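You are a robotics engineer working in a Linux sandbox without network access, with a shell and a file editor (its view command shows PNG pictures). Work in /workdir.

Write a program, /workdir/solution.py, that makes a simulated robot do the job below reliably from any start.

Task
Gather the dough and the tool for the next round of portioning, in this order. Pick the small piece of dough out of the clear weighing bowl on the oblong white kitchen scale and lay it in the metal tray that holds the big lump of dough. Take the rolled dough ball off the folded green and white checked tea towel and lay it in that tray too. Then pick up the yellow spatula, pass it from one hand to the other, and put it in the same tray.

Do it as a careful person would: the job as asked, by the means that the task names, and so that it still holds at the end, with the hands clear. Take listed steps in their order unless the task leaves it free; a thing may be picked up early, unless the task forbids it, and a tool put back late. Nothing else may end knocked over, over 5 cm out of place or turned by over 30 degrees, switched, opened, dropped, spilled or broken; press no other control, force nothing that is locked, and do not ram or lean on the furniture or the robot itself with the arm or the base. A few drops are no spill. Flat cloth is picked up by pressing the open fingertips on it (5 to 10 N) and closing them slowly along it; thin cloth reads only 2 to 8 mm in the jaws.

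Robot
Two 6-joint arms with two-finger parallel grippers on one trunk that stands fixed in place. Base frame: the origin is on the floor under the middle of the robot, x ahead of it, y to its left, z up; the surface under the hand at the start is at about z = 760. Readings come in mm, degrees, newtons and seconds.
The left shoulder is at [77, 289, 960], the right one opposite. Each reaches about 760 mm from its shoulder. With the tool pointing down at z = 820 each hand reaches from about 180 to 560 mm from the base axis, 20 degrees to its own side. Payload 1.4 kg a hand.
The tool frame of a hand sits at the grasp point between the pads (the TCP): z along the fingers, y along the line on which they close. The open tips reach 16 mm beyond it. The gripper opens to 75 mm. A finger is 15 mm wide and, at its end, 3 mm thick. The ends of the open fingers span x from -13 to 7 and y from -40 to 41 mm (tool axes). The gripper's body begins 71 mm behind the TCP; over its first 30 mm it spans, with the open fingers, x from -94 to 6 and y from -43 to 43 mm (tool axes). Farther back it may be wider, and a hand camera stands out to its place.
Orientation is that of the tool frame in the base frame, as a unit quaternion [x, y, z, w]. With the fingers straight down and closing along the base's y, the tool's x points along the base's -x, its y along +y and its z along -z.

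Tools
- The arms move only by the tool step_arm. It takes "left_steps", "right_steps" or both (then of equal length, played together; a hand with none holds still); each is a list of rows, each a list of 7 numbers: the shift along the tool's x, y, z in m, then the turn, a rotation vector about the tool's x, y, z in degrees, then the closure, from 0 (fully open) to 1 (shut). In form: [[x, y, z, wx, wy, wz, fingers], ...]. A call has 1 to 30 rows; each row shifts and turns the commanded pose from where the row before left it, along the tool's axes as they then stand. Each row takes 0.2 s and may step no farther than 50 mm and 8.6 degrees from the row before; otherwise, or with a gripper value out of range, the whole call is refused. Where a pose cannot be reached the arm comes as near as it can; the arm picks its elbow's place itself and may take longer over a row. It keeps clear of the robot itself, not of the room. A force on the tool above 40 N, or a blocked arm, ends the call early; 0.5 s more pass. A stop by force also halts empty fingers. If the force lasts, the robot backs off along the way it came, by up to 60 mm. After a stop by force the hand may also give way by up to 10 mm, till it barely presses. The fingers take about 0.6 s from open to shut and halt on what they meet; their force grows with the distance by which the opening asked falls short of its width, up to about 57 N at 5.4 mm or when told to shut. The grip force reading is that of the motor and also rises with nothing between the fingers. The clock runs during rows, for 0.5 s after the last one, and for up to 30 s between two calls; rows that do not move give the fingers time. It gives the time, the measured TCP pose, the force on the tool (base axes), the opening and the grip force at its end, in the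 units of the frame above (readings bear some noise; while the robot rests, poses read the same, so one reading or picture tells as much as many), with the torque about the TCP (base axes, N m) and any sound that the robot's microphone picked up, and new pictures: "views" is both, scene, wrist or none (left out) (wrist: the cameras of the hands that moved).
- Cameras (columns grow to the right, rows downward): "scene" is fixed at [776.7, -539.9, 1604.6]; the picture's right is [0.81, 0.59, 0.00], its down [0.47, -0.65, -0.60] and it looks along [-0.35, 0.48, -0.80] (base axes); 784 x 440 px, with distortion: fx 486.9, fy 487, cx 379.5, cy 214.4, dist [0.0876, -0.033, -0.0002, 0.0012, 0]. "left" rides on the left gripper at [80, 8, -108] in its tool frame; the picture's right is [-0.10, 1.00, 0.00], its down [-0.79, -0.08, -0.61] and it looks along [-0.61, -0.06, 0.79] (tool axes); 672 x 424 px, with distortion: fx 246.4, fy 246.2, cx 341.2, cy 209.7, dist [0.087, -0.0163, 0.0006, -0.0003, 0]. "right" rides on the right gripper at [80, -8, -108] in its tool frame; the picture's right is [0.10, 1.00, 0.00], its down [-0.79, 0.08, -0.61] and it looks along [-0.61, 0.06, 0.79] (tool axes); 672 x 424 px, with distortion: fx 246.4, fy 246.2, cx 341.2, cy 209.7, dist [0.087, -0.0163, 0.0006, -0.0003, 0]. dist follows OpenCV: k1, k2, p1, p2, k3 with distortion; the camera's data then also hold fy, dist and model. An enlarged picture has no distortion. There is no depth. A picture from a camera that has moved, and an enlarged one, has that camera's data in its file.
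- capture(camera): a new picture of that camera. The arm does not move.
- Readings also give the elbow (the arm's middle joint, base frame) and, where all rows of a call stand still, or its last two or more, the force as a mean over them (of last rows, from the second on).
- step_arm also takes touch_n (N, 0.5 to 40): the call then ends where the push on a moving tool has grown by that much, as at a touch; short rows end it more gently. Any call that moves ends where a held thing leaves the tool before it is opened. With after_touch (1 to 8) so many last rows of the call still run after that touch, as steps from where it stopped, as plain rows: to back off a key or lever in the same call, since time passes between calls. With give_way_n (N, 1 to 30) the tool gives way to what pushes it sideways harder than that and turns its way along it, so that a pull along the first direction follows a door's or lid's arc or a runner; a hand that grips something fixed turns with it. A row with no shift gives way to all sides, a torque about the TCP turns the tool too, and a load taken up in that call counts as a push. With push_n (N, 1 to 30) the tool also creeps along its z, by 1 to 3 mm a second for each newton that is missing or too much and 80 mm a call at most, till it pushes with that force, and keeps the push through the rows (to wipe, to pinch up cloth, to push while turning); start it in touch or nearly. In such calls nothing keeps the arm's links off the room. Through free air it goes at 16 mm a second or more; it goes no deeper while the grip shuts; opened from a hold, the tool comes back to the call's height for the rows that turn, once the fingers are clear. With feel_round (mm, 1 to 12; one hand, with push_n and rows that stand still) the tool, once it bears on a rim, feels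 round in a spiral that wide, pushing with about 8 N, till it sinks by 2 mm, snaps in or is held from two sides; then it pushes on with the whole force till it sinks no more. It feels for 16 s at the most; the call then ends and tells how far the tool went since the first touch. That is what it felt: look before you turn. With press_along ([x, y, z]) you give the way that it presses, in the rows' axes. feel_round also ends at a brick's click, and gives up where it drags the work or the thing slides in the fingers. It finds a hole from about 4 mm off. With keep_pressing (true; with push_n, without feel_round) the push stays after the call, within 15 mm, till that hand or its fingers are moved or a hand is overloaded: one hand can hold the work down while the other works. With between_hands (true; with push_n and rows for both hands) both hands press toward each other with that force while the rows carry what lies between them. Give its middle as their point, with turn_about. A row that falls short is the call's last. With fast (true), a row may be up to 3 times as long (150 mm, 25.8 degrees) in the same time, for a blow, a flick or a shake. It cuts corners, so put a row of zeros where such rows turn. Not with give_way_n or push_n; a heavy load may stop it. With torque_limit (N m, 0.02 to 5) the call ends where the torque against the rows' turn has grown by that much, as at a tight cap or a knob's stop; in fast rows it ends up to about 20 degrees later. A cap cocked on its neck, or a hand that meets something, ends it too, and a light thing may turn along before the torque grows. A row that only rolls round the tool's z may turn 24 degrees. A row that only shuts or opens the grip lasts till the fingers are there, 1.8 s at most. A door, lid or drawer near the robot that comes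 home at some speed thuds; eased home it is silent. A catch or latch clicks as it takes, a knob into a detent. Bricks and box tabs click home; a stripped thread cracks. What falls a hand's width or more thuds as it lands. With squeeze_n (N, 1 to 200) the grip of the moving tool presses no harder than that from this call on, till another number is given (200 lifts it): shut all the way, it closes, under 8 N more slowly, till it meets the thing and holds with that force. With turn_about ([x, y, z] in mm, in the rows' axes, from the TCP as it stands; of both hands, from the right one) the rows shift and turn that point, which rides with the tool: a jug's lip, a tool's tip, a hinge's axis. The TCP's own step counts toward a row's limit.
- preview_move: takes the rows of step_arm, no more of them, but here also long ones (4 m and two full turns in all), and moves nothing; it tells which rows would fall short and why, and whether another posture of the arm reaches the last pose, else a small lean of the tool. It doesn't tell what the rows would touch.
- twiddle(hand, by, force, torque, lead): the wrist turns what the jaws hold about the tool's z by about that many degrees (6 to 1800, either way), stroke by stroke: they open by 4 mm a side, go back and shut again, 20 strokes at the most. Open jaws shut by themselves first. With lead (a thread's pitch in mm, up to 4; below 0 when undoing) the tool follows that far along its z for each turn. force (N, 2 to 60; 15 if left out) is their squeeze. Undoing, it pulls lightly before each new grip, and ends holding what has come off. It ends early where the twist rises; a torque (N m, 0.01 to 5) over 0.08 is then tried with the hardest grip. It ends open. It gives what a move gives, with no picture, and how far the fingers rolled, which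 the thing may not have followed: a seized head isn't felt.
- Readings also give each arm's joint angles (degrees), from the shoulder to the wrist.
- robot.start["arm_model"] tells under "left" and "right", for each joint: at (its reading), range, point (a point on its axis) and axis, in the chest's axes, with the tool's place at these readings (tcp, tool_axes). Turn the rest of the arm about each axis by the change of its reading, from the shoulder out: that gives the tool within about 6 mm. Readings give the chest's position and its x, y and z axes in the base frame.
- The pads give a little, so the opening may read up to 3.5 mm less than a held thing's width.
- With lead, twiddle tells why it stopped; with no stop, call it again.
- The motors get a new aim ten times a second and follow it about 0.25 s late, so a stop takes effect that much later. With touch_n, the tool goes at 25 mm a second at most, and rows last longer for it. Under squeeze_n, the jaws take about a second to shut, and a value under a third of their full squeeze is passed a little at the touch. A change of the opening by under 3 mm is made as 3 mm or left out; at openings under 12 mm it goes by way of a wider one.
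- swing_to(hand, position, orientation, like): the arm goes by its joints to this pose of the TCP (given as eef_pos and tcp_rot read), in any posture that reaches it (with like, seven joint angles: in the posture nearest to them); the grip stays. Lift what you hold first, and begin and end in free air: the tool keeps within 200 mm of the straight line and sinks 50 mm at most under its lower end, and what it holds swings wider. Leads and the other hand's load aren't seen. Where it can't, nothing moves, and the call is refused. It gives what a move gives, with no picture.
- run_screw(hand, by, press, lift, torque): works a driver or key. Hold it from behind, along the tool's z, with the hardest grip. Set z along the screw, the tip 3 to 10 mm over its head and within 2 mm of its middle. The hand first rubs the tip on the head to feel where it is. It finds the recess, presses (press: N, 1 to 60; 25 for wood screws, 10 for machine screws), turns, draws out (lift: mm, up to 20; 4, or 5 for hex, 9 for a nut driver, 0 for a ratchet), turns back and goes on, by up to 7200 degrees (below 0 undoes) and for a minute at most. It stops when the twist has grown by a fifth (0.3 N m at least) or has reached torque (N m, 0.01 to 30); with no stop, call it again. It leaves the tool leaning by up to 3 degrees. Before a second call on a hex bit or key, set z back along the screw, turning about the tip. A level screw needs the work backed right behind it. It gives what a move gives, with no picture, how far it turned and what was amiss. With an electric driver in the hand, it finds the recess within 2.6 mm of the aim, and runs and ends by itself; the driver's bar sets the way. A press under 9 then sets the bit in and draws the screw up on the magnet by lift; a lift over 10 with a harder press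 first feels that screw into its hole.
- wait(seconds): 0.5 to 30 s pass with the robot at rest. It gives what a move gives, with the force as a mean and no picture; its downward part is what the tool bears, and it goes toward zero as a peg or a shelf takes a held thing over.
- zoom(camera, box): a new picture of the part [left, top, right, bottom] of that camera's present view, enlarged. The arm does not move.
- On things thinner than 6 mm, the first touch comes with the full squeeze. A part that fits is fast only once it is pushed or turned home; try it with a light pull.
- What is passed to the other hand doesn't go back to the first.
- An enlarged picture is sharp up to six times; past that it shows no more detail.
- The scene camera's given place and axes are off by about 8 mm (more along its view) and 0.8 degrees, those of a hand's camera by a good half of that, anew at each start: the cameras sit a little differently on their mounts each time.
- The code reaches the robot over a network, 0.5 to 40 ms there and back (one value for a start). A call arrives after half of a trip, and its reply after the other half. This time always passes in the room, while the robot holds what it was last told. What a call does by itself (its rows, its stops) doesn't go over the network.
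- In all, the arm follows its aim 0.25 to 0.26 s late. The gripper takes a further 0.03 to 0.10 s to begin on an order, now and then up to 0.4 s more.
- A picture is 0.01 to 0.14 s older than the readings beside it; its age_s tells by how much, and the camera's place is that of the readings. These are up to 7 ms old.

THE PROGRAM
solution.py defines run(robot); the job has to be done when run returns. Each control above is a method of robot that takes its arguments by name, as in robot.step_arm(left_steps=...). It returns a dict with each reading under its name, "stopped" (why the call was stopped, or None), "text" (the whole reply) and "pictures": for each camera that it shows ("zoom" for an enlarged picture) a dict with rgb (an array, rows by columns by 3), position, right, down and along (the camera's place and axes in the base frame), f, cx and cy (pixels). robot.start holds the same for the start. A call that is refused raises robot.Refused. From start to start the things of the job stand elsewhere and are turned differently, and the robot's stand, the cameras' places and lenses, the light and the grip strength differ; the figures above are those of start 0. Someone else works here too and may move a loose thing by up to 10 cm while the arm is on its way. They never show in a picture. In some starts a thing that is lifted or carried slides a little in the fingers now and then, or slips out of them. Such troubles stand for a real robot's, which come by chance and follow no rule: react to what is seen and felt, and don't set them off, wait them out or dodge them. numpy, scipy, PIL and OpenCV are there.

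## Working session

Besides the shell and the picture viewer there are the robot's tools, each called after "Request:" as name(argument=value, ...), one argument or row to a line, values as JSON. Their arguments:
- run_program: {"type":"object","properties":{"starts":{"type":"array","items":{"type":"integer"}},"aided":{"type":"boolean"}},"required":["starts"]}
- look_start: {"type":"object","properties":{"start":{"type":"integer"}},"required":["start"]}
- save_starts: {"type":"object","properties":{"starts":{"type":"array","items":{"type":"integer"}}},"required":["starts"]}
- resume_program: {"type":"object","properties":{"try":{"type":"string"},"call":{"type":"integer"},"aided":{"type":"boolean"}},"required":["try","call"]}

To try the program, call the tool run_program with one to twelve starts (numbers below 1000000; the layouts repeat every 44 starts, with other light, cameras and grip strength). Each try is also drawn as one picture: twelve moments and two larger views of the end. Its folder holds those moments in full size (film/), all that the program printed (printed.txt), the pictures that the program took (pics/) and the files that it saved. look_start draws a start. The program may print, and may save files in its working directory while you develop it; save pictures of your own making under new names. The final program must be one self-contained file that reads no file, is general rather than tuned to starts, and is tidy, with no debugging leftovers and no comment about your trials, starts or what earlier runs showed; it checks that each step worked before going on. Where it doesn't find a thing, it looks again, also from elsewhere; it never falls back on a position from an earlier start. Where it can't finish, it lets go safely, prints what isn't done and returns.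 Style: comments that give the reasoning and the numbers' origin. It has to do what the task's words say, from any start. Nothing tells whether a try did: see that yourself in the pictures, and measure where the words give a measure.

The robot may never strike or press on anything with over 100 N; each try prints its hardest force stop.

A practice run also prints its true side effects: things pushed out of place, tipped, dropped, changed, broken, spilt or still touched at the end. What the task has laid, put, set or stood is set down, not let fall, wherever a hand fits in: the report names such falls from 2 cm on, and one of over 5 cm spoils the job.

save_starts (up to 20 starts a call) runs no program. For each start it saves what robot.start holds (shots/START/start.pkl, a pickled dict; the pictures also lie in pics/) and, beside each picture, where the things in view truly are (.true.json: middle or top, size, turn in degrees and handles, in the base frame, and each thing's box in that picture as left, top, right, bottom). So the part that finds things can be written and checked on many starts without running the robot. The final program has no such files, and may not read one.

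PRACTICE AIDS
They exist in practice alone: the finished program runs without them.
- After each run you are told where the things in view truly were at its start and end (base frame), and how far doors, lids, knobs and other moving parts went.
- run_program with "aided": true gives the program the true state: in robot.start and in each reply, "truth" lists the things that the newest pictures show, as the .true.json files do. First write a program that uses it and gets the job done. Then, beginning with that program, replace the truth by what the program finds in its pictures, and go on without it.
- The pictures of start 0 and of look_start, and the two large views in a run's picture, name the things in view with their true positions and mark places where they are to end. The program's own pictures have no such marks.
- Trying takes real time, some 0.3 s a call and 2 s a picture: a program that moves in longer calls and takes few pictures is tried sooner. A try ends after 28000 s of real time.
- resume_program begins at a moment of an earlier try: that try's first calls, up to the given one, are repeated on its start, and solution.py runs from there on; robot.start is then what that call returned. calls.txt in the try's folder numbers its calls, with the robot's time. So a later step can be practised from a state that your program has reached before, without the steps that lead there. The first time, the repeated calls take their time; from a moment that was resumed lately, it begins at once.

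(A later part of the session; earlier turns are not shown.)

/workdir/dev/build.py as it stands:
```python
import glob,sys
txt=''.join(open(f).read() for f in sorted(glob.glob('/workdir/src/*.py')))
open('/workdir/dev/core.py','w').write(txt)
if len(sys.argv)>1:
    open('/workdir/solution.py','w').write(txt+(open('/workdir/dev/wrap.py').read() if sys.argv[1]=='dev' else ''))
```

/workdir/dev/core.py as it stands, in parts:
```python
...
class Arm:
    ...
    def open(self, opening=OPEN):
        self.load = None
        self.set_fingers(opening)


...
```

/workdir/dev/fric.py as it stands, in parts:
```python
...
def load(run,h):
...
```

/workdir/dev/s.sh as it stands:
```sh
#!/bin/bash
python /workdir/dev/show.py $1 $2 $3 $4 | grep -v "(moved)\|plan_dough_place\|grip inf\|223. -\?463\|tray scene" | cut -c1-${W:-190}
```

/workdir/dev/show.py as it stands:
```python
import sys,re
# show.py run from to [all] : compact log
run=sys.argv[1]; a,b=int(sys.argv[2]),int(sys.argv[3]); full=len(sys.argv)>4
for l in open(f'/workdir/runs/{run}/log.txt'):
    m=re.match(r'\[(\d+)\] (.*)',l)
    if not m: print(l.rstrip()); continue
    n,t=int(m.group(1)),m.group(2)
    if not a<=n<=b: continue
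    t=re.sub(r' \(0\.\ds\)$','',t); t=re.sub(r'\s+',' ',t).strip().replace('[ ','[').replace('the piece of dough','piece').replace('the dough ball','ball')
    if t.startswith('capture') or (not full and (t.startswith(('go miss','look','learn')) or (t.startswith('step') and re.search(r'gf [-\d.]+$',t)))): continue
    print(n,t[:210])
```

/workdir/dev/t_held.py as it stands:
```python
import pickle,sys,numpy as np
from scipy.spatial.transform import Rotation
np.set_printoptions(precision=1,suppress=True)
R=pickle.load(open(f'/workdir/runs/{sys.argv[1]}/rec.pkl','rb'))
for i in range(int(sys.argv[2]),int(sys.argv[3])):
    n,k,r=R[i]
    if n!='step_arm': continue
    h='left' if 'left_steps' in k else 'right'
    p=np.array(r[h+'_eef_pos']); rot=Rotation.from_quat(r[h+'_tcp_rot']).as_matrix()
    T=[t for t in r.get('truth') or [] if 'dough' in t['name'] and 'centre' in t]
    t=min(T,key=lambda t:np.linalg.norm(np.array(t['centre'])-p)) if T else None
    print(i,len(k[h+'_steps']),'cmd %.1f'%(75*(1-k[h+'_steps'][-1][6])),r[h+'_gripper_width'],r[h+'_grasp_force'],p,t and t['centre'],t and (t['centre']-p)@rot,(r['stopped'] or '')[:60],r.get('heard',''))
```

```bash
cd /workdir; python dev/build.py dev; dev/s.sh 037_start37 60 100; python dev/t_held.py 037_start37 72 92
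```

```text
68 presses False 20.6
77 presses False 17.8
80 follow_grip True [6.1 0. 13.7] err [1. -3.3 3.1]
83 travel right [585.1 -172.5 831.9] tilt 20 q [15. 59. 50. 51. -1. 4.] miss [-3. 1.5 -3.5]
85 follow_grip True [5.7 0. 13.4] err [-0.7 -2.3 1.9]
86 settle right miss [1.2 -0.6 0.2] rot [-0.1 -0.2 0.1]
91 spot piece right False mark None used False [597. -170.5 773.5] err [18. -40.5 -39.5]
94 spot piece scene True mark None used False [490.5 -302.2 773.5] err [2.5 -1.2 6.5]
94 withdraw
94 plan_dough_grip 51.1 left [485. -295.7 778.1] tilt 63 q [-56. 87. 27. 1. 5. 3.] radius 11.2 focus [-17.1 -6.5 0. ] crowd 42.6 open 55
94 plan_dough_grip 10.7 right [483. -300.9 784.9] tilt 49 q [4. 29. 135. -31. -16. -22.] radius 11.2 focus [-17.1 -6.5 0. ] crowd 0.3 open 48 (1.1s)
95 travel right [460. -300. 1010.] tilt 10 q [1. 30. 59. 81. -2. 3.] miss [-1. -2.4 0. ]
96 spot piece right True mark None used False [473.5 -314.6 773.5] err [-14.5 -13.6 6.5]
97 travel right [400. -300. 1050.] tilt 20 q [1. 6. 82. 71. -2. 3.] miss [-1.6 0. -0.8]
98 spot piece right True mark None used False [482. -302.1 773.5] err [-6. -1.1 6.5]
99 travel right [460. -300. 960.] tilt 10 q [1. 28. 73. 69. -1. 3.] miss [-2.3 -0.1 -0. ]
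100 spot piece right True mark None used False [481.1 -305.3 773.5] err [-6.9 -4.3 6.5]
78 4 cmd 14.3 14.0 0.4 [ 598.7 -208.5  789.6] [596.0, -210.0, 773.0] [ 3.5  5.2 15.7]  
79 12 cmd 14.0 13.9 0.0 [ 584.9 -209.2  829.5] [583.0, -214.0, 812.0] [ 6.4  3.5 16.7]  
81 5 cmd 14.0 13.9 0.4 [ 586.5 -208.3  847.2] [584.0, -213.0, 830.0] [ 6.6  4.1 16.3]  
82 18 cmd 14.0 13.9 0.4 [ 583.1 -171.5  839.9] [583.0, -169.0, 824.0] [ 4.7  3.1 15.1]  
83 5 cmd 14.0 13.9 0.2 [ 581.8 -169.3  827.5] [582.0, -169.0, 812.0] [ 4.9  0.9 14.7]  
86 13 cmd 14.0 13.9 0.5 [ 598.  -168.2  791.4] [598.0, -165.0, 776.0] [ 4.4  3.8 14.6]  
87 4 cmd 27.9 27.8 0.0 [ 598.4 -168.1  790.3] [600.0, -163.0, 773.0] [ 3.1  5.1 17.1]  
88 8 cmd 27.9 27.8 0.1 [ 589.8 -169.1  811.1] [589.0, -159.0, 777.0] [ 9.7 11.4 32.3]  
89 8 cmd 27.9 27.8 0.0 [ 589.7 -168.9  855.1] [582.0, -155.0, 815.0] [16.8 17.4 35.7]  
90 4 cmd 75.0 74.6 0.0 [ 589.7 -168.4  859.2] [579.0, -131.0, 813.0] [14.7 40.9 41.9]  
```

```bash
cd /workdir; cat src/c_calib.py src/e_eyes.py
```

```text
# ---------------------------------------------------------------- calibration
# A hand lies some degrees and up to 20 mm from where it is read, and the cameras sit askew.
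# A Kalman filter estimates these errors together with the places of landmarks (bits of dough,
# the towel's checks, the spatula's ends): every picture that shows some of them improves both.

GATE = 14.0                            # 99.9 % of the chi-square distribution in two dimensions

# Standard deviations. A camera's turn (3) and shift (3) on its mount come first in both.
SCENE_ERRORS = np.array([0.55] * 3 + [4.5, 4.5, 9.0])
ARM_ERRORS = np.array([0.35] * 3 + [3.0, 3.0, 7.0]
                      + [1.0, 1.0, 1.0, 3.5, 3.5, 3.5]      # joint offsets
                      + [0.0, 0.05, 0.2, 0.2, 0.0, 0.0]     # give, degrees per N m
                      + [0.5, 0.5, 0.0, 10.0, 6.0, 6.0])    # turn and shift of the arm's base
MOUNT, OFFSETS, GIVE, BASE = slice(0, 6), slice(6, 12), slice(12, 18), slice(18, 24)
USUAL_GIVE = np.array([0.0, 0.04, 0.6, 0.25, 0.0, 0.0])
PLAY = np.array([0.13] * 3 + [0.5] * 3)        # how far the gears let a hand stray at one reading
# What the model leaves out, as a drift for each 100 degrees that the joints travel.
DRIFT = np.r_[np.zeros(6), [0.05] * 3, [0.2] * 3, np.zeros(9), [0.7] * 3]


def small_pose(errors):
    return errors[3:], Rotation.from_rotvec(errors[:3], degrees=True).as_matrix()


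def bearings(rays):
    """Two numbers for a ray that stay close to angles in radians all over a wide picture."""
    return 2 * rays[..., :2] / (1 + rays[..., 2:])


def bearings_of(points, camera):
    return bearings(unit((points - camera[0]) @ camera[1]))


def pair_up(expected, cov, seen, allowed):
    """The likeliest pairing of expected bearings (n, 2; covariance cov) with seen ones (m, 2).

    The balls lie in a grid, so the nearest is often the wrong one. Each plausible first pair is
    therefore tried; it narrows down the others, which are then added, the best first.
    """
    n = len(expected)

    def gains(mean, cov, free):
        blocks = cov.reshape(n, 2, n, 2)[range(n), :, range(n)]
        off = seen[None] - mean[:, None]
        chi2 = np.einsum("nmi,nij,nmj->nm", off, np.linalg.inv(blocks + 1e-12 * np.eye(2)), off)
        # The log odds against a stray blob, of which there may be 30 to the steradian.
        odds = -0.5 * (chi2 + np.linalg.slogdet(blocks)[1][:, None]) - np.log(2 * np.pi * 30)
        return np.where(free & (chi2 < GATE), odds, -np.inf)

    first = gains(expected, cov, allowed)
    pairings, tried = [], set()
    for pair in map(tuple, np.argwhere(first > -np.inf)):
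        if pair in tried:
            continue
        mean, left, free, odds, score, pairs = expected, cov, allowed.copy(), first, 0.0, []
        while not pairs or odds[pair] > 0:
            mark, blob = pair
            rows = slice(2 * mark, 2 * mark + 2)
            gain = left[:, rows] @ np.linalg.inv(left[rows, rows])
            mean = mean + (gain @ (seen[blob] - mean[mark])).reshape(n, 2)
            left = left - gain @ left[rows]
            free[mark], free[:, blob] = False, False
            score += odds[pair]
            pairs.append(pair)
            odds = gains(mean, left, free)
            pair = np.unravel_index(odds.argmax(), odds.shape)
        tried.update(pairs)
        pairings.append((score, pairs))
    best, pairs = max(pairings, default=(0.0, []))
    rival = max((score for score, others in pairings
                 if len(set(others) & set(pairs)) < len(others) / 2), default=0.0)
    return pairs if best > max(rival, 0.0) + 3 else []


def slopes(function, x):
    """The derivatives of a function's result by each entry of x, along a new last axis."""
    value = function(x)
    return np.stack([function(x + step) - value for step in 1e-3 * np.eye(len(x))], -1) / 1e-3


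class Calibration:
    PARTS = {"scene": slice(0, 6), "left": slice(6, 30), "right": slice(30, 54)}
    MARKS = 54                         # where the landmarks' places begin in the state

    def __init__(self, start):
        self.state = np.zeros(self.MARKS)
        self.cov = np.diag(np.r_[SCENE_ERRORS, ARM_ERRORS, ARM_ERRORS] ** 2)
        self.last_joints = {hand: joints_read(start, hand) for hand in SIDE}
        self.mount = {name: camera_pose(picture) for name, picture in start["pictures"].items()}
        for hand, q in self.last_joints.items():
            self.mount[hand] = chained(undone(forward_kinematics(hand, q)), self.mount[hand])
        self.kinds, self.sizes, self.blurs = [], [], []      # one entry for each landmark

    @property
    def marks(self):
        return self.state[self.MARKS:].reshape(-1, 3)

    def errors(self, name):
        return self.state[self.PARTS[name]]

    def doubt(self, hand):
        """How uncertain the wrist's offsets still are, in degrees."""
        return np.sqrt(self.cov.diagonal()[self.PARTS[hand]][OFFSETS][3:].max())

    @staticmethod
    def base_error(hand, errors):
        shift, rot = small_pose(errors[BASE])
        return shift + arm_base(hand) - rot @ arm_base(hand), rot

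    @staticmethod
    def joint_error(q, errors):
        return errors[OFFSETS] + (USUAL_GIVE + errors[GIVE]) * gravity_torques(q)

    def true_pose(self, hand, q, errors=None):
        """Where the hand really is when its joints read q."""
        errors = self.errors(hand) if errors is None else errors
        return chained(self.base_error(hand, errors),
                       forward_kinematics(hand, q + self.joint_error(q, errors)))

    def joints_for(self, hand, pose):
        """What the joints read when the hand is really at a pose (or at each of a stack)."""
        errors = self.errors(hand)
        true = inverse_kinematics(hand, chained(undone(self.base_error(hand, errors)), pose))
        return true - self.joint_error(true - self.joint_error(true, errors), errors)

    def mounted(self, name, errors=None):
        """A camera's pose on its hand, or the scene camera's in the room."""
        errors = self.errors(name) if errors is None else errors
        return chained(self.mount[name], small_pose(errors[MOUNT]))

    def camera(self, view, errors=None):
        if view.camera == "scene":
            return self.mounted("scene", errors)
        return chained(self.true_pose(view.camera, view.joints, errors),
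                       self.mounted(view.camera, errors))

    def add_mark(self, spot, level, level_error):
        """Make a landmark of a spot whose level is known; sight() then has to pin it down."""
        self.state = np.r_[self.state, spot.at(level)]
        self.cov = np.pad(self.cov, (0, 3))
        self.cov[-3:, -3:] = np.diag([50.0, 50.0, level_error]) ** 2
        self.kinds.append(spot.kind)
        self.sizes.append(spot.size(level))
        # The middle of a ball shows alike from all sides, that of other things within 1 mm.
        self.blurs.append(0.4 if spot.kind == "dough" and spot.slimness < 1.15 else 1.0)
        return len(self.kinds) - 1

    def forget(self, mark):
        self.kinds[mark] = None

    def plausible(self, jacobian, noise, surprise):
        cov = jacobian @ self.cov @ jacobian.T + noise
        return surprise @ np.linalg.solve(cov, surprise) < GATE * len(surprise) / 2

    def corrected(self, jacobian, noise, surprise):
        """The Kalman step: the new state and covariance."""
        cov = jacobian @ self.cov @ jacobian.T + noise
        gain = np.linalg.solve(cov, jacobian @ self.cov).T
        return self.state + gain @ surprise, self.cov - gain @ cov @ gain.T

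    def expect(self, view, state):
        """The landmarks' bearings, linearised at a state: values, Jacobian and noise."""
        part, marks = self.PARTS[view.camera], state[self.MARKS:].reshape(-1, 3)
        camera, n = self.camera(view, state[part]), len(marks)
        by_errors = slopes(lambda e: bearings_of(marks, self.camera(view, e)).ravel(), state[part])
        by_places = slopes(lambda shift: bearings_of(marks + shift, camera), np.zeros(3))
        jacobian = np.zeros((2 * n, len(state)))
        jacobian[:, part], jacobian[:, self.MARKS:] = by_errors, block_diag(*by_places)
        play = by_errors[:, MOUNT] * PLAY * (view.camera != "scene")
        blur = np.hypot(self.blurs / np.linalg.norm(marks - camera[0], axis=1), 0.4 / view.f)
        expected = bearings_of(marks, camera) + (jacobian @ (self.state - state)).reshape(n, 2)
        return expected, jacobian, play @ play.T + np.diag(np.repeat(blur, 2) ** 2)

    def sight(self, view, given=None):
        """Take in a view's spots, paired with landmarks as given or else as is likeliest."""
        spots = list(given.values()) if given else [s for s in view.spots if s.whole]
        if not spots or not self.kinds:
            return
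        if view.camera != "scene":
            part = np.arange(self.MARKS)[self.PARTS[view.camera]]
            travel = np.linalg.norm(view.joints - self.last_joints[view.camera])
            self.cov[part, part] += DRIFT ** 2 * travel / 100
            self.last_joints[view.camera] = view.joints
        view.pose = self.camera(view)
        away = self.marks - view.pose[0]
        sizes = np.outer(np.linalg.norm(away, axis=1), [s.radius for s in spots])
        allowed = np.array([[s.kind == kind and (kind != "dough" or 0.8 < size / own < 1.25)
                             for s, size in zip(spots, row)]
                            for kind, own, row in zip(self.kinds, self.sizes, sizes)])
        allowed &= (unit(away) @ view.pose[1][:, 2] > 0.3)[:, None]
        seen, state = bearings(np.array([s.ray for s in spots])), self.state
        unsure = view.camera != "scene" and self.doubt(view.camera) > 2.5
        for _ in range(3 if unsure else 2):    # a hand's first picture may be 8 degrees off
            expected, jacobian, noise = self.expect(view, state)
            pairs = [(mark, i) for i, mark in enumerate(given)] if given else pair_up(
                expected, jacobian @ self.cov @ jacobian.T + noise, seen, allowed)
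            # Until a hand's errors are known, balls and checks have to be five to be told
            # apart. The spatula's ends can't be mistaken, so they count three each.
            proof = sum(1 if spots[i].kind in ("dough", "check") else 3 for _, i in pairs)
            if proof < (5 if unsure and not given else 1):
                return
            marks, which = np.array(pairs).T
            rows = (2 * marks[:, None] + [0, 1]).ravel()
            step = jacobian[rows], noise[np.ix_(rows, rows)], (seen[which] - expected[marks]).ravel()
            if given and not self.plausible(*step):
                return
            state, cov = self.corrected(*step)
        self.state, self.cov = state, cov
        view.paired.update({mark: spots[i] for mark, i in pairs})
        view.pose = self.camera(view)

    def sight_own(self, hand, point, ray):
        """Take in the ray on which a hand's camera sees a point of that same hand."""
        def expected(errors):
            return bearings_of(point, self.mounted(hand, errors))

        jacobian = np.zeros((2, len(self.state)))
        jacobian[:, self.PARTS[hand]] = slopes(expected, self.errors(hand))
        noise = np.eye(2) * 0.003 ** 2         # three quarters of a pixel
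        surprise = bearings(ray) - expected(self.errors(hand))
        if self.plausible(jacobian, noise, surprise):
            self.state, self.cov = self.corrected(jacobian, noise, surprise)


# ---------------------------------------------------------------- looking

# The beam that carries the arms overhangs the table.
BEAM_FRONT, BEAM_END, BEAM_TOP = 157.0, 433.0, 853.0
BEAM = block((-76, BEAM_FRONT), (-BEAM_END, BEAM_END), (787, BEAM_TOP), step=25)


def off_beam(points):
    """How far points are from the beam or the space under it; below 0, how deep they are in."""
    beyond = np.stack([points[..., 0] - BEAM_FRONT, abs(points[..., 1]) - BEAM_END,
                       points[..., 2] - BEAM_TOP], -1)
    return np.linalg.norm(beyond.clip(0), axis=-1) + beyond.max(-1).clip(None, 0)


def behind_beam(cameras, points):
    """Whether the beam hides, or all but hides, each point from each of some places above."""
    away = cameras[:, None] - points
    return off_beam(points + away * (BEAM_TOP - points[:, 2:]) / away[..., 2:]) < 6


def on_towel(spot):
    """Whether green checks show on a ring round a bit of dough."""
    rings = spot.at(TOWEL + DOUGH_MIDDLE) + np.vstack([25 * CIRCLE, 30 * CIRCLE, 35 * CIRCLE])
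    return spot.view.sample(spot.view.green, rings).mean() > 0.1


def in_company(spot):
    """Whether a bit of dough is one of several, as are the balls in their tray."""
    place = spot.at(TRAY_FLOOR + DOUGH_MIDDLE)
    return sum(s.kind == "dough" and s.miss(place) < 90 for s in spot.view.spots) >= 3


class Eyes:
    """Takes the pictures and keeps the calibration up to date with them."""

    def __init__(self, robot, calibration, arms):
        self.robot, self.calibration, self.arms = robot, calibration, arms
        self.white = {name: white_of(p["rgb"]) for name, p in robot.start["pictures"].items()}

    def take(self, camera, picture=None, veil=None):
        """A new view (or one of a picture just taken), not yet used for the calibration."""
        picture = picture or self.robot.capture(camera=camera)["pictures"][camera]
        joints = self.arms[camera].joints if camera in self.arms else None
        view = View(camera, joints, picture, self.white[camera])
        view.pose = self.calibration.camera(view)
        for hand, arm in self.arms.items():
            if camera in (hand, "scene"):
                for part in hand_parts(arm.opening):
                    view.cover(view.hidden, placed(arm.pose, part))
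        view.cover(view.hidden, BEAM)
        if veil is not None:
            view.unveil(veil)
        view.spots = dough_blobs(view) + towel_checks(view)
        return view

    def look(self, camera, veil=None):
        view = self.take(camera, veil=veil)
        self.calibration.sight(view)
        return view

    def refreshed(self, views):
        """Earlier views, placed by the calibration as it now stands."""
        for view in views:
            view.pose = self.calibration.camera(view)
        return views

    def learn(self, view):
        """Use a view of the undisturbed table, and make landmarks of what is new in it."""
        calibration = self.calibration
        view.pose = calibration.camera(view)
        rough = view.camera != "scene" and calibration.doubt(view.camera) > 2.5
        spatula = find_spatula(view, play=(5, 5, 20, 30, 30, 20) if rough else (1, 1, 20, 30, 30, 4))
        if spatula is not None and view.shows(placed(spatula, SPATULA_ENDS)).all():
            rays = unit((placed(spatula, SPATULA_ENDS) - view.pose[0]) @ view.pose[1])
            view.spots += [Spot(kind, view, ray) for kind, ray in zip(("blade", "ring"), rays)]
        calibration.sight(view)
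        if view.camera != "scene" and len(view.paired) < 2:
            return
        new = {}
        for spot in view.spots:
            level = self.level_of(spot)
            known = calibration.marks[[kind == spot.kind for kind in calibration.kinds]]
            if spot.whole and level and (spot.miss(known) > 16).all():
                new[calibration.add_mark(spot, *level)] = spot
        if new:
            calibration.sight(view, new)

    @staticmethod
    def level_of(spot):
        """A spot's level and the doubt in it, if its kind and surroundings tell them."""
        if spot.kind == "check":
            return TOWEL - 6, 2.0       # the cloth's middle lies lower than its folds
        if spot.kind != "dough":
            return SPATULA_LEVEL + SPATULA_ENDS[int(spot.kind == "ring"), 2], 0.8
        level = TRAY_FLOOR + DOUGH_MIDDLE
        if spot.slimness > 1.3 or not 11 < spot.size(level) < 16.5:
            return None
        if on_towel(spot):
            return TOWEL + DOUGH_MIDDLE, 1.5
        return (level, 1.0) if in_company(spot) else None

    def find_fingertips(self, views):
        """Fix the camera's place on its hand by the open fingers, which stay dark in all views."""
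        view, hand = views[0], views[0].camera
        brightest = np.max([v.grey / np.percentile(v.grey, 85) for v in views], 0).clip(0, 0.7)
        for sign in (-1, 1):
            view.pose = self.calibration.mounted(hand)
            points = finger(OPEN, sign)
            end = points[points[:, 2] > -12]
            tip = end[end[:, 2] > 5].mean(0)
            # The finger's end as it should look, drawn eight times as fine, and sought 24 px round.
            corner = view.pixels(tip).astype(int) - [14, 20]
            outline = cv2.convexHull(((view.pixels(end) - corner + 0.5) * 8).astype("i"))
            drawing = cv2.fillConvexPoly(np.ones((256, 224), np.float32), outline, 0)
            drawing = cv2.resize(drawing, (28, 32), interpolation=cv2.INTER_AREA)
            left, top = corner - 24
            window = brightest[top:top + 80, left:left + 76].astype(np.float32)
            match = cv2.matchTemplate(window, drawing, cv2.TM_CCOEFF_NORMED)
            _, likeness, _, best = cv2.minMaxLoc(ndimage.zoom(match, 193 / 49))
            if likeness > 0.8:
                seen = view.rays(view.pixels(tip) + np.array(best) / 4 - 24)[0]
                self.calibration.sight_own(hand, tip, seen)
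        self.refreshed(views)
```

```bash
cd /workdir; cat > solution.py <<'EOF'
import numpy as np
def run(robot):
    def show(tag, r):
        t = [x for x in r.get("truth") or [] if x["name"] == "dough piece"]
        print(tag, r.get("right_eef_pos"), r.get("right_gripper_width"), [(x.get("centre"), x.get("size")) for x in t])
    def pic():
        r = robot.zoom(camera="right", box=[240, 120, 440, 300]); show("pic", r)
    pic()
    for w in (20, 28, 40, 60):
        r = robot.step_arm(right_steps=[[0,0,0,0,0,0,1-w/75]]*4); show(w, r); pic()
    c = 1-60/75
    r = robot.step_arm(right_steps=[[0,0,-0.005,0,0,0,c]]*5); show("back", r); pic()
    r = robot.step_arm(right_steps=[[0,0,-0.01,0,0,0,c]]*4); show("back", r); pic()
EOF
sed -n 80,92p runs/037_start37/calls.txt | cut -c1-200
```

```text
80 152.3 s capture
81 153.9 s step_arm
82 158.0 s step_arm
83 159.6 s step_arm
84 159.6 s capture
85 160.4 s capture
86 163.6 s step_arm
87 165.1 s step_arm
88 167.3 s step_arm
89 169.4 s step_arm
90 171.3 s step_arm
91 171.3 s capture
92 173.2 s step_arm
```

Request:
resume_program(
  try="037_start37",
  call=86,
  aided=true,
)

```text
start 37: the program ran to its end; ended at 173 s after 13 calls; force stops 0; side effects: none; picture: runs/038_start37/film.png
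truly, at the start (base frame, mm): dough piece middle [643.0, -336.0, 812.0]; work tray top [608.0, -81.0, 763.0], turned -86.0 degrees; dough ball middle [380.0, -230.0, 786.0]; spatula middle [257.0, -31.0, 763.0], turned -150.0 degrees; work tray middle [608.0, -81.0, 774.0], turned -86.0 degrees; folded tea towel middle [355.0, -205.0, 768.0], turned -90.0 degrees; scale zero button middle [532.0, -329.0, 787.0], slid to -0.0 (shut 0.0, open 2.0); scale power button middle [604.0, -277.0, 787.0], slid to -0.0 (shut 0.0, open 2.0); dough ball middle [514.0, 147.0, 773.0]; weighing bowl middle [622.0, -379.0, 833.0], turned -144.0 degrees; kitchen scale middle [604.0, -354.0, 780.0], turned -144.0 degrees; dough piece middle [617.0, -97.0, 773.0]; dough piece middle [637.0, -126.0, 771.0]; dough ball middle [562.0, 144.0, 774.0]; dough ball middle [574.0, 97.0, 774.0]; dough piece middle [647.0, -100.0, 772.0]
truly, at the end (base frame, mm): dough piece middle [600.0, -162.0, 773.0]; work tray top [608.0, -81.0, 763.0], turned -86.0 degrees; dough ball middle [380.0, -230.0, 786.0]; spatula middle [257.0, -31.0, 763.0], turned -150.0 degrees; work tray middle [608.0, -81.0, 774.0], turned -86.0 degrees; dough piece middle [637.0, -126.0, 771.0]; dough piece middle [617.0, -97.0, 773.0]; scale power button middle [604.0, -277.0, 787.0], slid to -0.0 (shut 0.0, open 2.0); dough piece middle [646.0, -101.0, 772.0]; dough piece middle [675.0, -142.0, 770.0]; dough piece middle [680.0, -116.0, 771.0]; dough piece middle [601.0, -21.0, 770.0]; scale zero button middle [532.0, -329.0, 787.0], slid to -0.0 (shut 0.0, open 2.0); kitchen scale middle [604.0, -354.0, 780.0], turned -144.0 degrees; dough lump middle [686.0, -7.0, 780.0]; weighing bowl middle [622.0, -379.0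, 833.0], turned -144.0 degrees
truly, parts that move: scale zero button slides from 0 (shut) to 2 (open) mm: -0 at the start, -0 to -0 on the way, -0 at the end; scale power button slides from 0 (shut) to 2 (open) mm: -0 at the start, -0 to -0 on the way, -0 at the end; round scale tare button slides from 0 (shut) to 2 (open) mm: -0 at the start, -0 to -0 on the way, -0 at the end; round scale power button slides from 0 (shut) to 2 (open) mm: -0 at the start, -0 to -0 on the way, -0 at the end
], None), ([601.0, -21.0, 770.0], None)]
28 [597.9, -168.3, 787.3] 27.8 [([600.0, -162.0, 773.0], None), ([637.0, -126.0, 771.0], None), ([617.0, -97.0, 773.0], None), ([675.0, -142.0, 770.0], None), ([646.0, -101.0, 772.0], None), ([680.0, -116.0, 771.0], None), ([601.0, -21.0, 770.0], None)]
pic None None [([600.0, -162.0, 773.0], None), ([637.0, -126.0, 771.0], None), ([617.0, -97.0, 773.0], None), ([675.0, -142.0, 770.0], None), ([646.0, -101.0, 772.0], None), ([680.0, -116.0, 771.0], None), ([601.0, -21.0, 770.0], None)]
40 [598.1, -168.1, 787.9] 39.8 [([600.0, -162.0, 773.0], None), ([637.0, -126.0, 771.0], None), ([617.0, -97.0, 773.0], None), ([675.0, -142.0, 770.0], None), ([646.0, -101.0, 772.0], None), ([680.0, -116.0, 771.0], None), ([601.0, -21.0, 770.0], None)]
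pic None None [([600.0, -162.0, 773.0], None), ([637.0, -126.0, 771.0], None), ([617.0, -97.0, 773.0], None), ([675.0, -142.0, 770.0], None), ([646.0, -101.0, 772.0], None), ([680.0, -116.0, 771.0], None), ([601.0, -21.0, 770.0], None)]
60 [599.1, -168.2, 789.2] 59.9 [([600.0, -162.0, 773.0], None), ([637.0, -126.0, 771.0], None), ([617.0, -97.0, 773.0], None), ([675.0, -142.0, 770.0], None), ([646.0, -101.0, 772.0], None), ([680.0, -116.0, 771.0], None), ([601.0, -21.0, 770.0], None)]
pic None None [([600.0, -162.0, 773.0], None), ([637.0, -126.0, 771.0], None), ([617.0, -97.0, 773.0], None), ([675.0, -142.0, 770.0], None), ([646.0, -101.0, 772.0], None), ([680.0, -116.0, 771.0], None), ([601.0, -21.0, 770.0], None)]
back [590.5, -170.9, 801.4] 59.9 [([600.0, -162.0, 773.0], None), ([637.0, -126.0, 771.0], None), ([617.0, -97.0, 773.0], None), ([675.0, -142.0, 770.0], None), ([646.0, -101.0, 772.0], None), ([680.0, -116.0, 771.0], None), ([601.0, -21.0, 770.0], None)]
pic None None [([600.0, -162.0, 773.0], None), ([637.0, -126.0, 771.0], None), ([617.0, -97.0, 773.0], None), ([675.0, -142.0, 770.0], None), ([646.0, -101.0, 772.0], None), ([680.0, -116.0, 771.0], None), ([601.0, -21.0, 770.0], None)]
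back [577.6, -172.8, 838.9] 59.9 [([600.0, -162.0, 773.0], None), ([637.0, -126.0, 771.0], None), ([617.0, -97.0, 773.0], None), ([646.0, -101.0, 772.0], None), ([675.0, -142.0, 770.0], None), ([680.0, -116.0, 771.0], None), ([601.0, -21.0, 770.0], None)]
pic None None [([600.0, -162.0, 773.0], None), ([637.0, -126.0, 771.0], None), ([617.0, -97.0, 773.0], None), ([646.0, -101.0, 772.0], None), ([675.0, -142.0, 770.0], None), ([680.0, -116.0, 771.0], None), ([601.0, -21.0, 770.0], None)]
```

```bash
cd /workdir; ls runs/038_start37/pics; python - <<'EOF'
from PIL import Image
import glob
fs=sorted(glob.glob('runs/038_start37/pics/*zoom*.png'))
ims=[Image.open(f).convert('RGB').resize((400,360)) for f in fs]
W=Image.new('RGB',(1600,720))
for i,im in enumerate(ims[:8]): W.paste(im,((i%4)*400,(i//4)*360))
W.save('dev/m1.png')
EOF
```

```text
110_zoom.json
110_zoom.png
112_zoom.json
112_zoom.png
114_zoom.json
114_zoom.png
116_zoom.json
116_zoom.png
118_zoom.json
118_zoom.png
120_zoom.json
120_zoom.png
123_zoom.json
123_zoom.png
```

View /workdir/dev/m1.png

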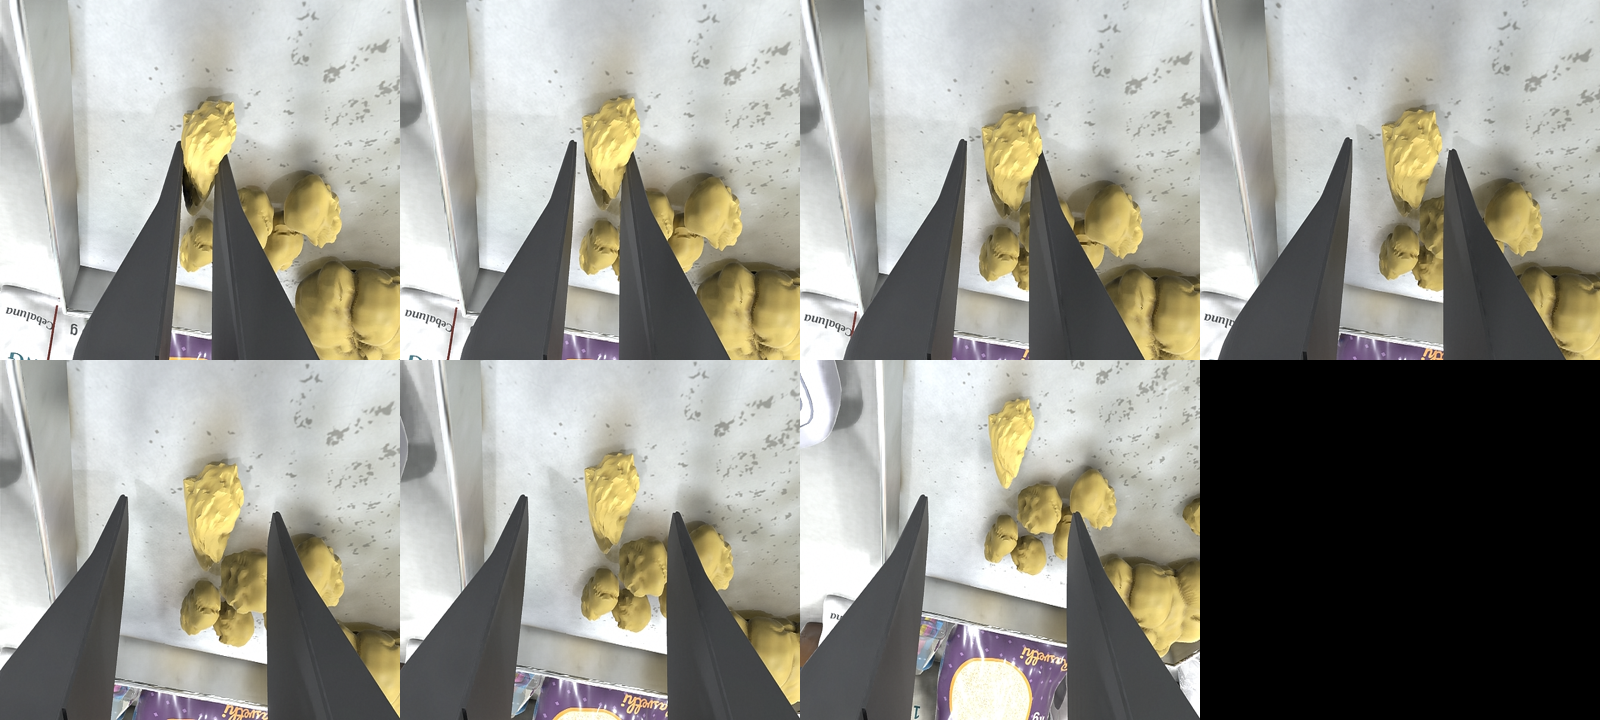

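```bash
cd /workdir; cat dev/t_slips.py | head -40; for r in runs/03[17]_*; do echo $r; grep -h "follow_grip .* \[.*\] err\|follow_grip False\|presses" $r/log.txt | grep -v "grip \[" | cut -c1-110; done
```

```text
import pickle,sys,glob,numpy as np
from scipy.spatial.transform import Rotation
np.set_printoptions(precision=0,suppress=True)
for d in sorted(sum([glob.glob(f'/workdir/runs/{p}') for p in sys.argv[1:]],[])):
    try: R=pickle.load(open(d+'/rec.pkl','rb'))
    except Exception: continue
    last={}; o=[]; cnt=0; keys=set()
    for i,(n,k,r) in enumerate(R):
        if n!='step_arm': continue
        h='left' if 'left_steps' in k else 'right'; c=75*(1-k[h+'_steps'][-1][6]); w=r[h+'_gripper_width']
        if r['stopped']: o.append('%d STOP %s'%(i,r['stopped'][:70]))
        if r.get('heard'): o.append('%d heard %s'%(i,r['heard']))
        p=np.array(r[h+'_eef_pos']); rot=Rotation.from_quat(r[h+'_tcp_rot']).as_matrix()
        name='spatula' if c<1 and 7<w<15 else 'dough' if 12<c<26 else None
        T=[np.array(t['centre']) for t in r.get('truth') or [] if name and name in t['name'] and 'centre' in t]
        if not T: 
            if not name: last.pop(h,None)
            continue
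        t=(min(T,key=lambda t:np.linalg.norm(t-p))-p)@rot
        if h in last and last[h][0]==name and np.abs(np.array(k[h+'_steps'])[:,:3]).sum()>1e-4:
            cnt+=1
            if np.linalg.norm(t-last[h][1])>6 and np.linalg.norm(last[h][1])<(70 if name=='spatula' else 30): o.append('%d %s %s'%(i,name[:2],t-last[h][1]))
        last[h]=(name,t)
    if cnt: print(d.split('/')[-1],cnt,*o)
runs/031_start14
[67] follow_grip True [ 1.9  0.  11.3] err [4.  1.3 0.2] (0.1s)
[72] follow_grip True [ 3.4  0.  12.2] err [ 0.8 -2.1 -2. ] (0.1s)
[93] follow_grip True [-1.3  0.   8.9] err [ 6.2 -3.5  0.2] (0.1s)
[97] follow_grip True [-3.   0.   7.7] err [7.1 1.2 3.4] (0.1s)
runs/031_start186
[50] follow_grip True [ 3.4  0.  13.1] err [4.  6.7 0.6] (0.1s)
[55] follow_grip True [ 4.8  0.  14. ] err [-1.   9.2 -2.1] (0.1s)
[75] follow_grip True [-1.8  0.   9.1] err [5.9 6.4 0.9] (0.1s)
[79] follow_grip True [-0.1  0.  10.3] err [ 4.  11.2 -3.2] (0.1s)
runs/031_start21
[53] follow_grip True [ 2.8  0.  11.9] err [ 9.5  6.6 -0. ] (0.1s)
[58] follow_grip True [ 3.5  0.  12.4] err [ 3.9  2.7 -1.9] (0.1s)
[78] follow_grip True [-1.3  0.   9.5] err [10.3  1.2  0.5] (0.1s)
[82] follow_grip True [ 0.3  0.  10.6] err [ 9.5  3.  -2.5] (0.1s)
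runs/031_start255
[52] follow_grip True [ 5.7  0.  12.1] err [ -0.5 -10.5   5.1] (0.1s)
[57] follow_grip True [ 5.2  0.  11.8] err [ 2.5 -9.9  2.5] (0.1s)
[80] follow_grip True [-2.   0.   9.3] err [-4.8 -7.3  1.8] (0.1s)
[84] follow_grip True [-4.2  0.   7.7] err [ 0.9 -7.3  3.3] (0.1s)
runs/031_start28
[51] follow_grip True [ 2.3  0.  15.4] err [ 9.1 -0.2  2.5] (0.1s)
[56] follow_grip True [ 2.3  0.  15.5] err [8.5 1.6 2.4] (0.1s)
[76] follow_grip True [-0.9  0.   9.3] err [8.1 3.1 1.4] (0.1s)
[81] follow_grip True [-1.1  0.   9.2] err [8.9 4.  0.8] (0.1s)
runs/031_start48
[50] follow_grip True [ 0.2  0.  11.2] err [-2.6 -1.7  0.4] (0.1s)
[56] follow_grip True [ 2.4  0.  12.8] err [-7.9 -3.4 -7.4] (0.1s)
[76] follow_grip True [-2.7  0.   9.1] err [-3.4 -0.2 -0.5] (0.1s)
[80] follow_grip True [-2.1  0.   9.5] err [-3.2  0.5 -1.9] (0.1s)
runs/031_start60
[42] follow_grip True [-1.5  0.  13.1] err [ 0.9 -2.8  0.7] (0.1s)
[47] follow_grip True [-0.4  0.  13.9] err [-0.2 -4.2 -0.6] (0.1s)
[67] follow_grip True [-1.9  0.   9.7] err [-1.4 -1.6  0.4] (0.1s)
[72] follow_grip True [-2.1  0.   9.5] err [-2.7 -3.9  0.6] (0.1s)
runs/031_start76
[69] follow_grip False [ 2.8 -0.  12.1] err [-4.6  2.2 43.5] (0.1s)
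[91] follow_grip False [ 1.  -0.  12.3] err [-7.6  6.2 42.8] (0.1s)
[113] follow_grip True [ 3.4 -0.  12.2] err [2.4 4.3 3. ] (0.1s)
[118] follow_grip True [ 5.7 -0.  13.6] err [ 1.3  4.7 -0.8] (0.1s)
[139] follow_grip False [0.7 0.  9.7] err [-0.8  4.9 43.4] (0.1s)
[159] follow_grip True [ 8.6  0.  15.3] err [ 3.4 -0.2  9.9] (0.1s)
[162] follow_grip True [12.   0.  17.3] err [-13.1  15.6  42.5] (0.1s)
runs/037_start22
[36] presses True 21.1 (0.0s)
[38] follow_grip True [ 3.3  0.  12.3] err [-1.2 -4.4  2.2] (0.1s)
[43] follow_grip False [ 3.3  0.  12.3] err [-19.6  71.   42.6] (0.1s)
runs/037_start37
[32] presses True 18.2 (0.0s)
[34] follow_grip True [ 1.5  0.  11.1] err [ 1.3 -1.5 -1.3] (0.1s)
[39] follow_grip False [ 1.5  0.  11.1] err [-16.6  36.5  43.8] (0.1s)
[68] presses False 20.6 (0.0s)
[77] presses False 17.8 (0.0s)
[80] follow_grip True [ 6.1  0.  13.7] err [ 1.  -3.3  3.1] (0.1s)
[85] follow_grip True [ 5.7  0.  13.4] err [-0.7 -2.3  1.9] (0.1s)
runs/037_start39
[43] presses False 21.2 (0.0s)
[52] presses False 18.5 (0.0s)
[55] follow_grip True [-1.9  0.   8.1] err [ 6.3 -0.8  0.4] (0.1s)
[60] follow_grip False [-1.9  0.   8.1] err [  7.  101.2  25.2] (0.1s)
runs/037_start9
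[33] presses True 20.9 (0.0s)
[35] follow_grip True [ 3.6 -0.  12.8] err [ 2.2 -1.5  0.4] (0.1s)
[40] follow_grip False [ 3.6 -0.  12.8] err [-100.5  -78.8   41.1] (0.1s)
[60] presses True 20.0 (0.0s)
[62] follow_grip True [ 2.6  0.  12.1] err [1.7 0.3 0.5] (0.1s)
[67] follow_grip True [ 2.2  0.  11.8] err [-0.1  1.9  1.4] (0.1s)
[90] presses True 25.1 (0.0s)
[92] follow_grip False [-1.4  0.   8.8] err [-0.7 -0.  43.6] (0.1s)
[111] presses True 24.0 (0.0s)
[113] follow_grip True [ 3.3  0.  11.1] err [-1.1 -0.8  3.7] (0.1s)
[118] follow_grip False [ 3.3  0.  11.1] err [15.9 51.8 44.5] (0.1s)
[158] presses True 20.7 (0.0s)
[160] follow_grip False [ 6. -0. 12.] err [-5.8  3.4 32.5] (0.1s)
[181] presses True 16.1 (0.0s)
[183] follow_grip True [ 5.   0.  13.4] err [ 6.5  1.1 -4.1] (0.1s)
[188] follow_grip True [ 4.6  0.  13.1] err [ 5.8 -0.8 -5.1] (0.1s)
```

```bash
cd /workdir; cat > dev/t_press.py <<'EOF'
import pickle,sys,glob,numpy as np
for d in sorted(sum([glob.glob(f'/workdir/runs/{p}') for p in sys.argv[1:]],[])):
    try: R=pickle.load(open(d+'/rec.pkl','rb'))
    except Exception: continue
    cur=[];h='right'
    for i,(n,k,r) in enumerate(R):
        if n=='wait': cur.append(r[h+'_grasp_force']); w=r[h+'_gripper_width']
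        else:
            if cur: print(d.split('/')[-1],i,'cmd %.1f'%c,'w',w,cur); cur=[]
            if n=='step_arm': h='left' if 'left_steps' in k else 'right'; c=75*(1-k[h+'_steps'][-1][6])
EOF
python dev/t_press.py '037*'; cat dev/x_grip2.py
```

```text
037_start22 37 cmd 20.9 w 21.1 [0.1, 0.0, 0.2, 0.5]
037_start37 33 cmd 20.0 w 18.2 [0.4, 0.4]
037_start37 69 cmd 20.3 w 20.6 [0.0, 0.1, 0.2, 0.0, 0.0, 0.1, 0.1, 0.1]
037_start37 78 cmd 17.1 w 17.8 [0.0, 0.1, 0.0, 0.0, 0.1, 0.1, 0.0, 0.0]
037_start39 44 cmd 20.7 w 21.2 [0.1, 0.0, 0.1, 0.0, 0.0, 0.0, 0.0, 0.1]
037_start39 53 cmd 17.7 w 18.5 [0.0, 0.0, 0.1, 0.0, 0.0, 0.1, 0.1, 0.1]
037_start9 34 cmd 21.1 w 20.9 [0.1, 0.2, 0.7]
037_start9 61 cmd 20.3 w 19.8 [0.5]
037_start9 91 cmd 24.6 w 24.2 [0.1, 0.1, 0.3, 0.4]
037_start9 112 cmd 24.0 w 24.0 [0.4, 0.6]
037_start9 159 cmd 20.1 w 20.7 [1.6]
037_start9 182 cmd 17.8 w 16.1 [0.6]


def _run(robot):
    bench = Bench(robot)
    bench.survey()
    class NoBowl:
        def holds(self, p): return False
    cal = bench.calibration
    tray = bench.room.trays[1]
    balls = [m.copy() for m, k in zip(cal.marks, cal.kinds) if k == "dough" and tray.holds(m)]
    dist = lambda m: min(np.linalg.norm((m - arm_base(h))[:2]) for h in SIDE)
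    balls = sorted([m for m in balls if 250 < dist(m) < 600], key=dist)[:12]
    def truth(near):
        r = _REC[-1][2]
        T = [np.array(t["centre"]) for t in r.get("truth") or [] if "dough" in t["name"] and "centre" in t]
        return min(T, key=lambda t: np.linalg.norm(t - near))
    gf = lambda arm: _REC[-1][2][arm.hand + "_grasp_force"]
    for n, m in enumerate(balls):
        v = VARIANTS[n % len(VARIANTS)]
        tray.filled &= np.linalg.norm((tray.cells() - m)[:, :2], axis=1) > 22
        bench.room.redraw()
        d = Dough(bench, "b", m, NoBowl())
        arm = min(bench.arms.values(), key=lambda a: np.linalg.norm(m - arm_base(a.hand)))
        cost, pose, opening = plan_dough_grip(arm, bench.room, m, 13.0, np.zeros(3))
        if cost > 12: continue
        try:
            off = pose[0] - m
            bench.move(arm, arm.above(pose, 65)); arm.open(opening)
            view = bench.eyes.look(arm.hand)
            arm.go(arm.above(pose, 28), pace=12)
            view = bench.eyes.look(arm.hand)
            m = cal.marks[np.linalg.norm(cal.marks - m, axis=1).argmin()].copy()
            pose = arm.shifted((m + off, pose[1]))
            arm.settle(pose)
            def inhand(): return (truth(arm.pose[0]) - arm.pose[0]) @ arm.pose[1]
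            for w in (23.0, 20.0, 17.0):
                h0 = inhand(); t0 = truth(arm.pose[0])
                for x in (w + 9, w + 4.5, w): arm.set_fingers(x, squeeze_n=200)
                f = [gf(arm)]; w0 = arm.opening
                arm.closure = 1 - arm.opening / OPEN
                for _ in range(7): robot.wait(seconds=0.5); f.append(gf(arm))
                arm.go(arm.above(arm.pose, 30), pace=10); h1 = inhand()
                top = arm.pose
                side = unit(np.cross(Z, top[0] - arm_base(arm.hand)))
                if np.linalg.norm(h1 - h0) < 20:
                    for s in (60, 0): arm.go(arm.shifted(top, s * side), pace=30)
                g = [gf(arm)]
                for _ in range(5): robot.wait(seconds=0.5); g.append(gf(arm))
                h2 = inhand()
                _log("DATA", w, w0, arm.opening, f, g, "%.0f %.0f" % (np.linalg.norm(h1 - h0), np.linalg.norm(h2 - h0)))
                if np.linalg.norm(h2 - h0) < 10:
                    arm.settle((pose[0] + 1 * Z, pose[1]), within=3)
                    arm.set_fingers(38, squeeze_n=200)
                else:
                    arm.set_fingers(38, squeeze_n=200)
                moved = truth(t0) - t0
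                if np.linalg.norm(moved) > 12: break
                pose = (pose[0] + moved * [1, 1, 0], pose[1])
                arm.settle(pose)
            arm.go(arm.above(arm.pose, 60), pace=20)
        except Trouble as t:
            print("T", str(t)[:40], end=" | ")
VARIANTS = ["W", "F121", "S"]
```

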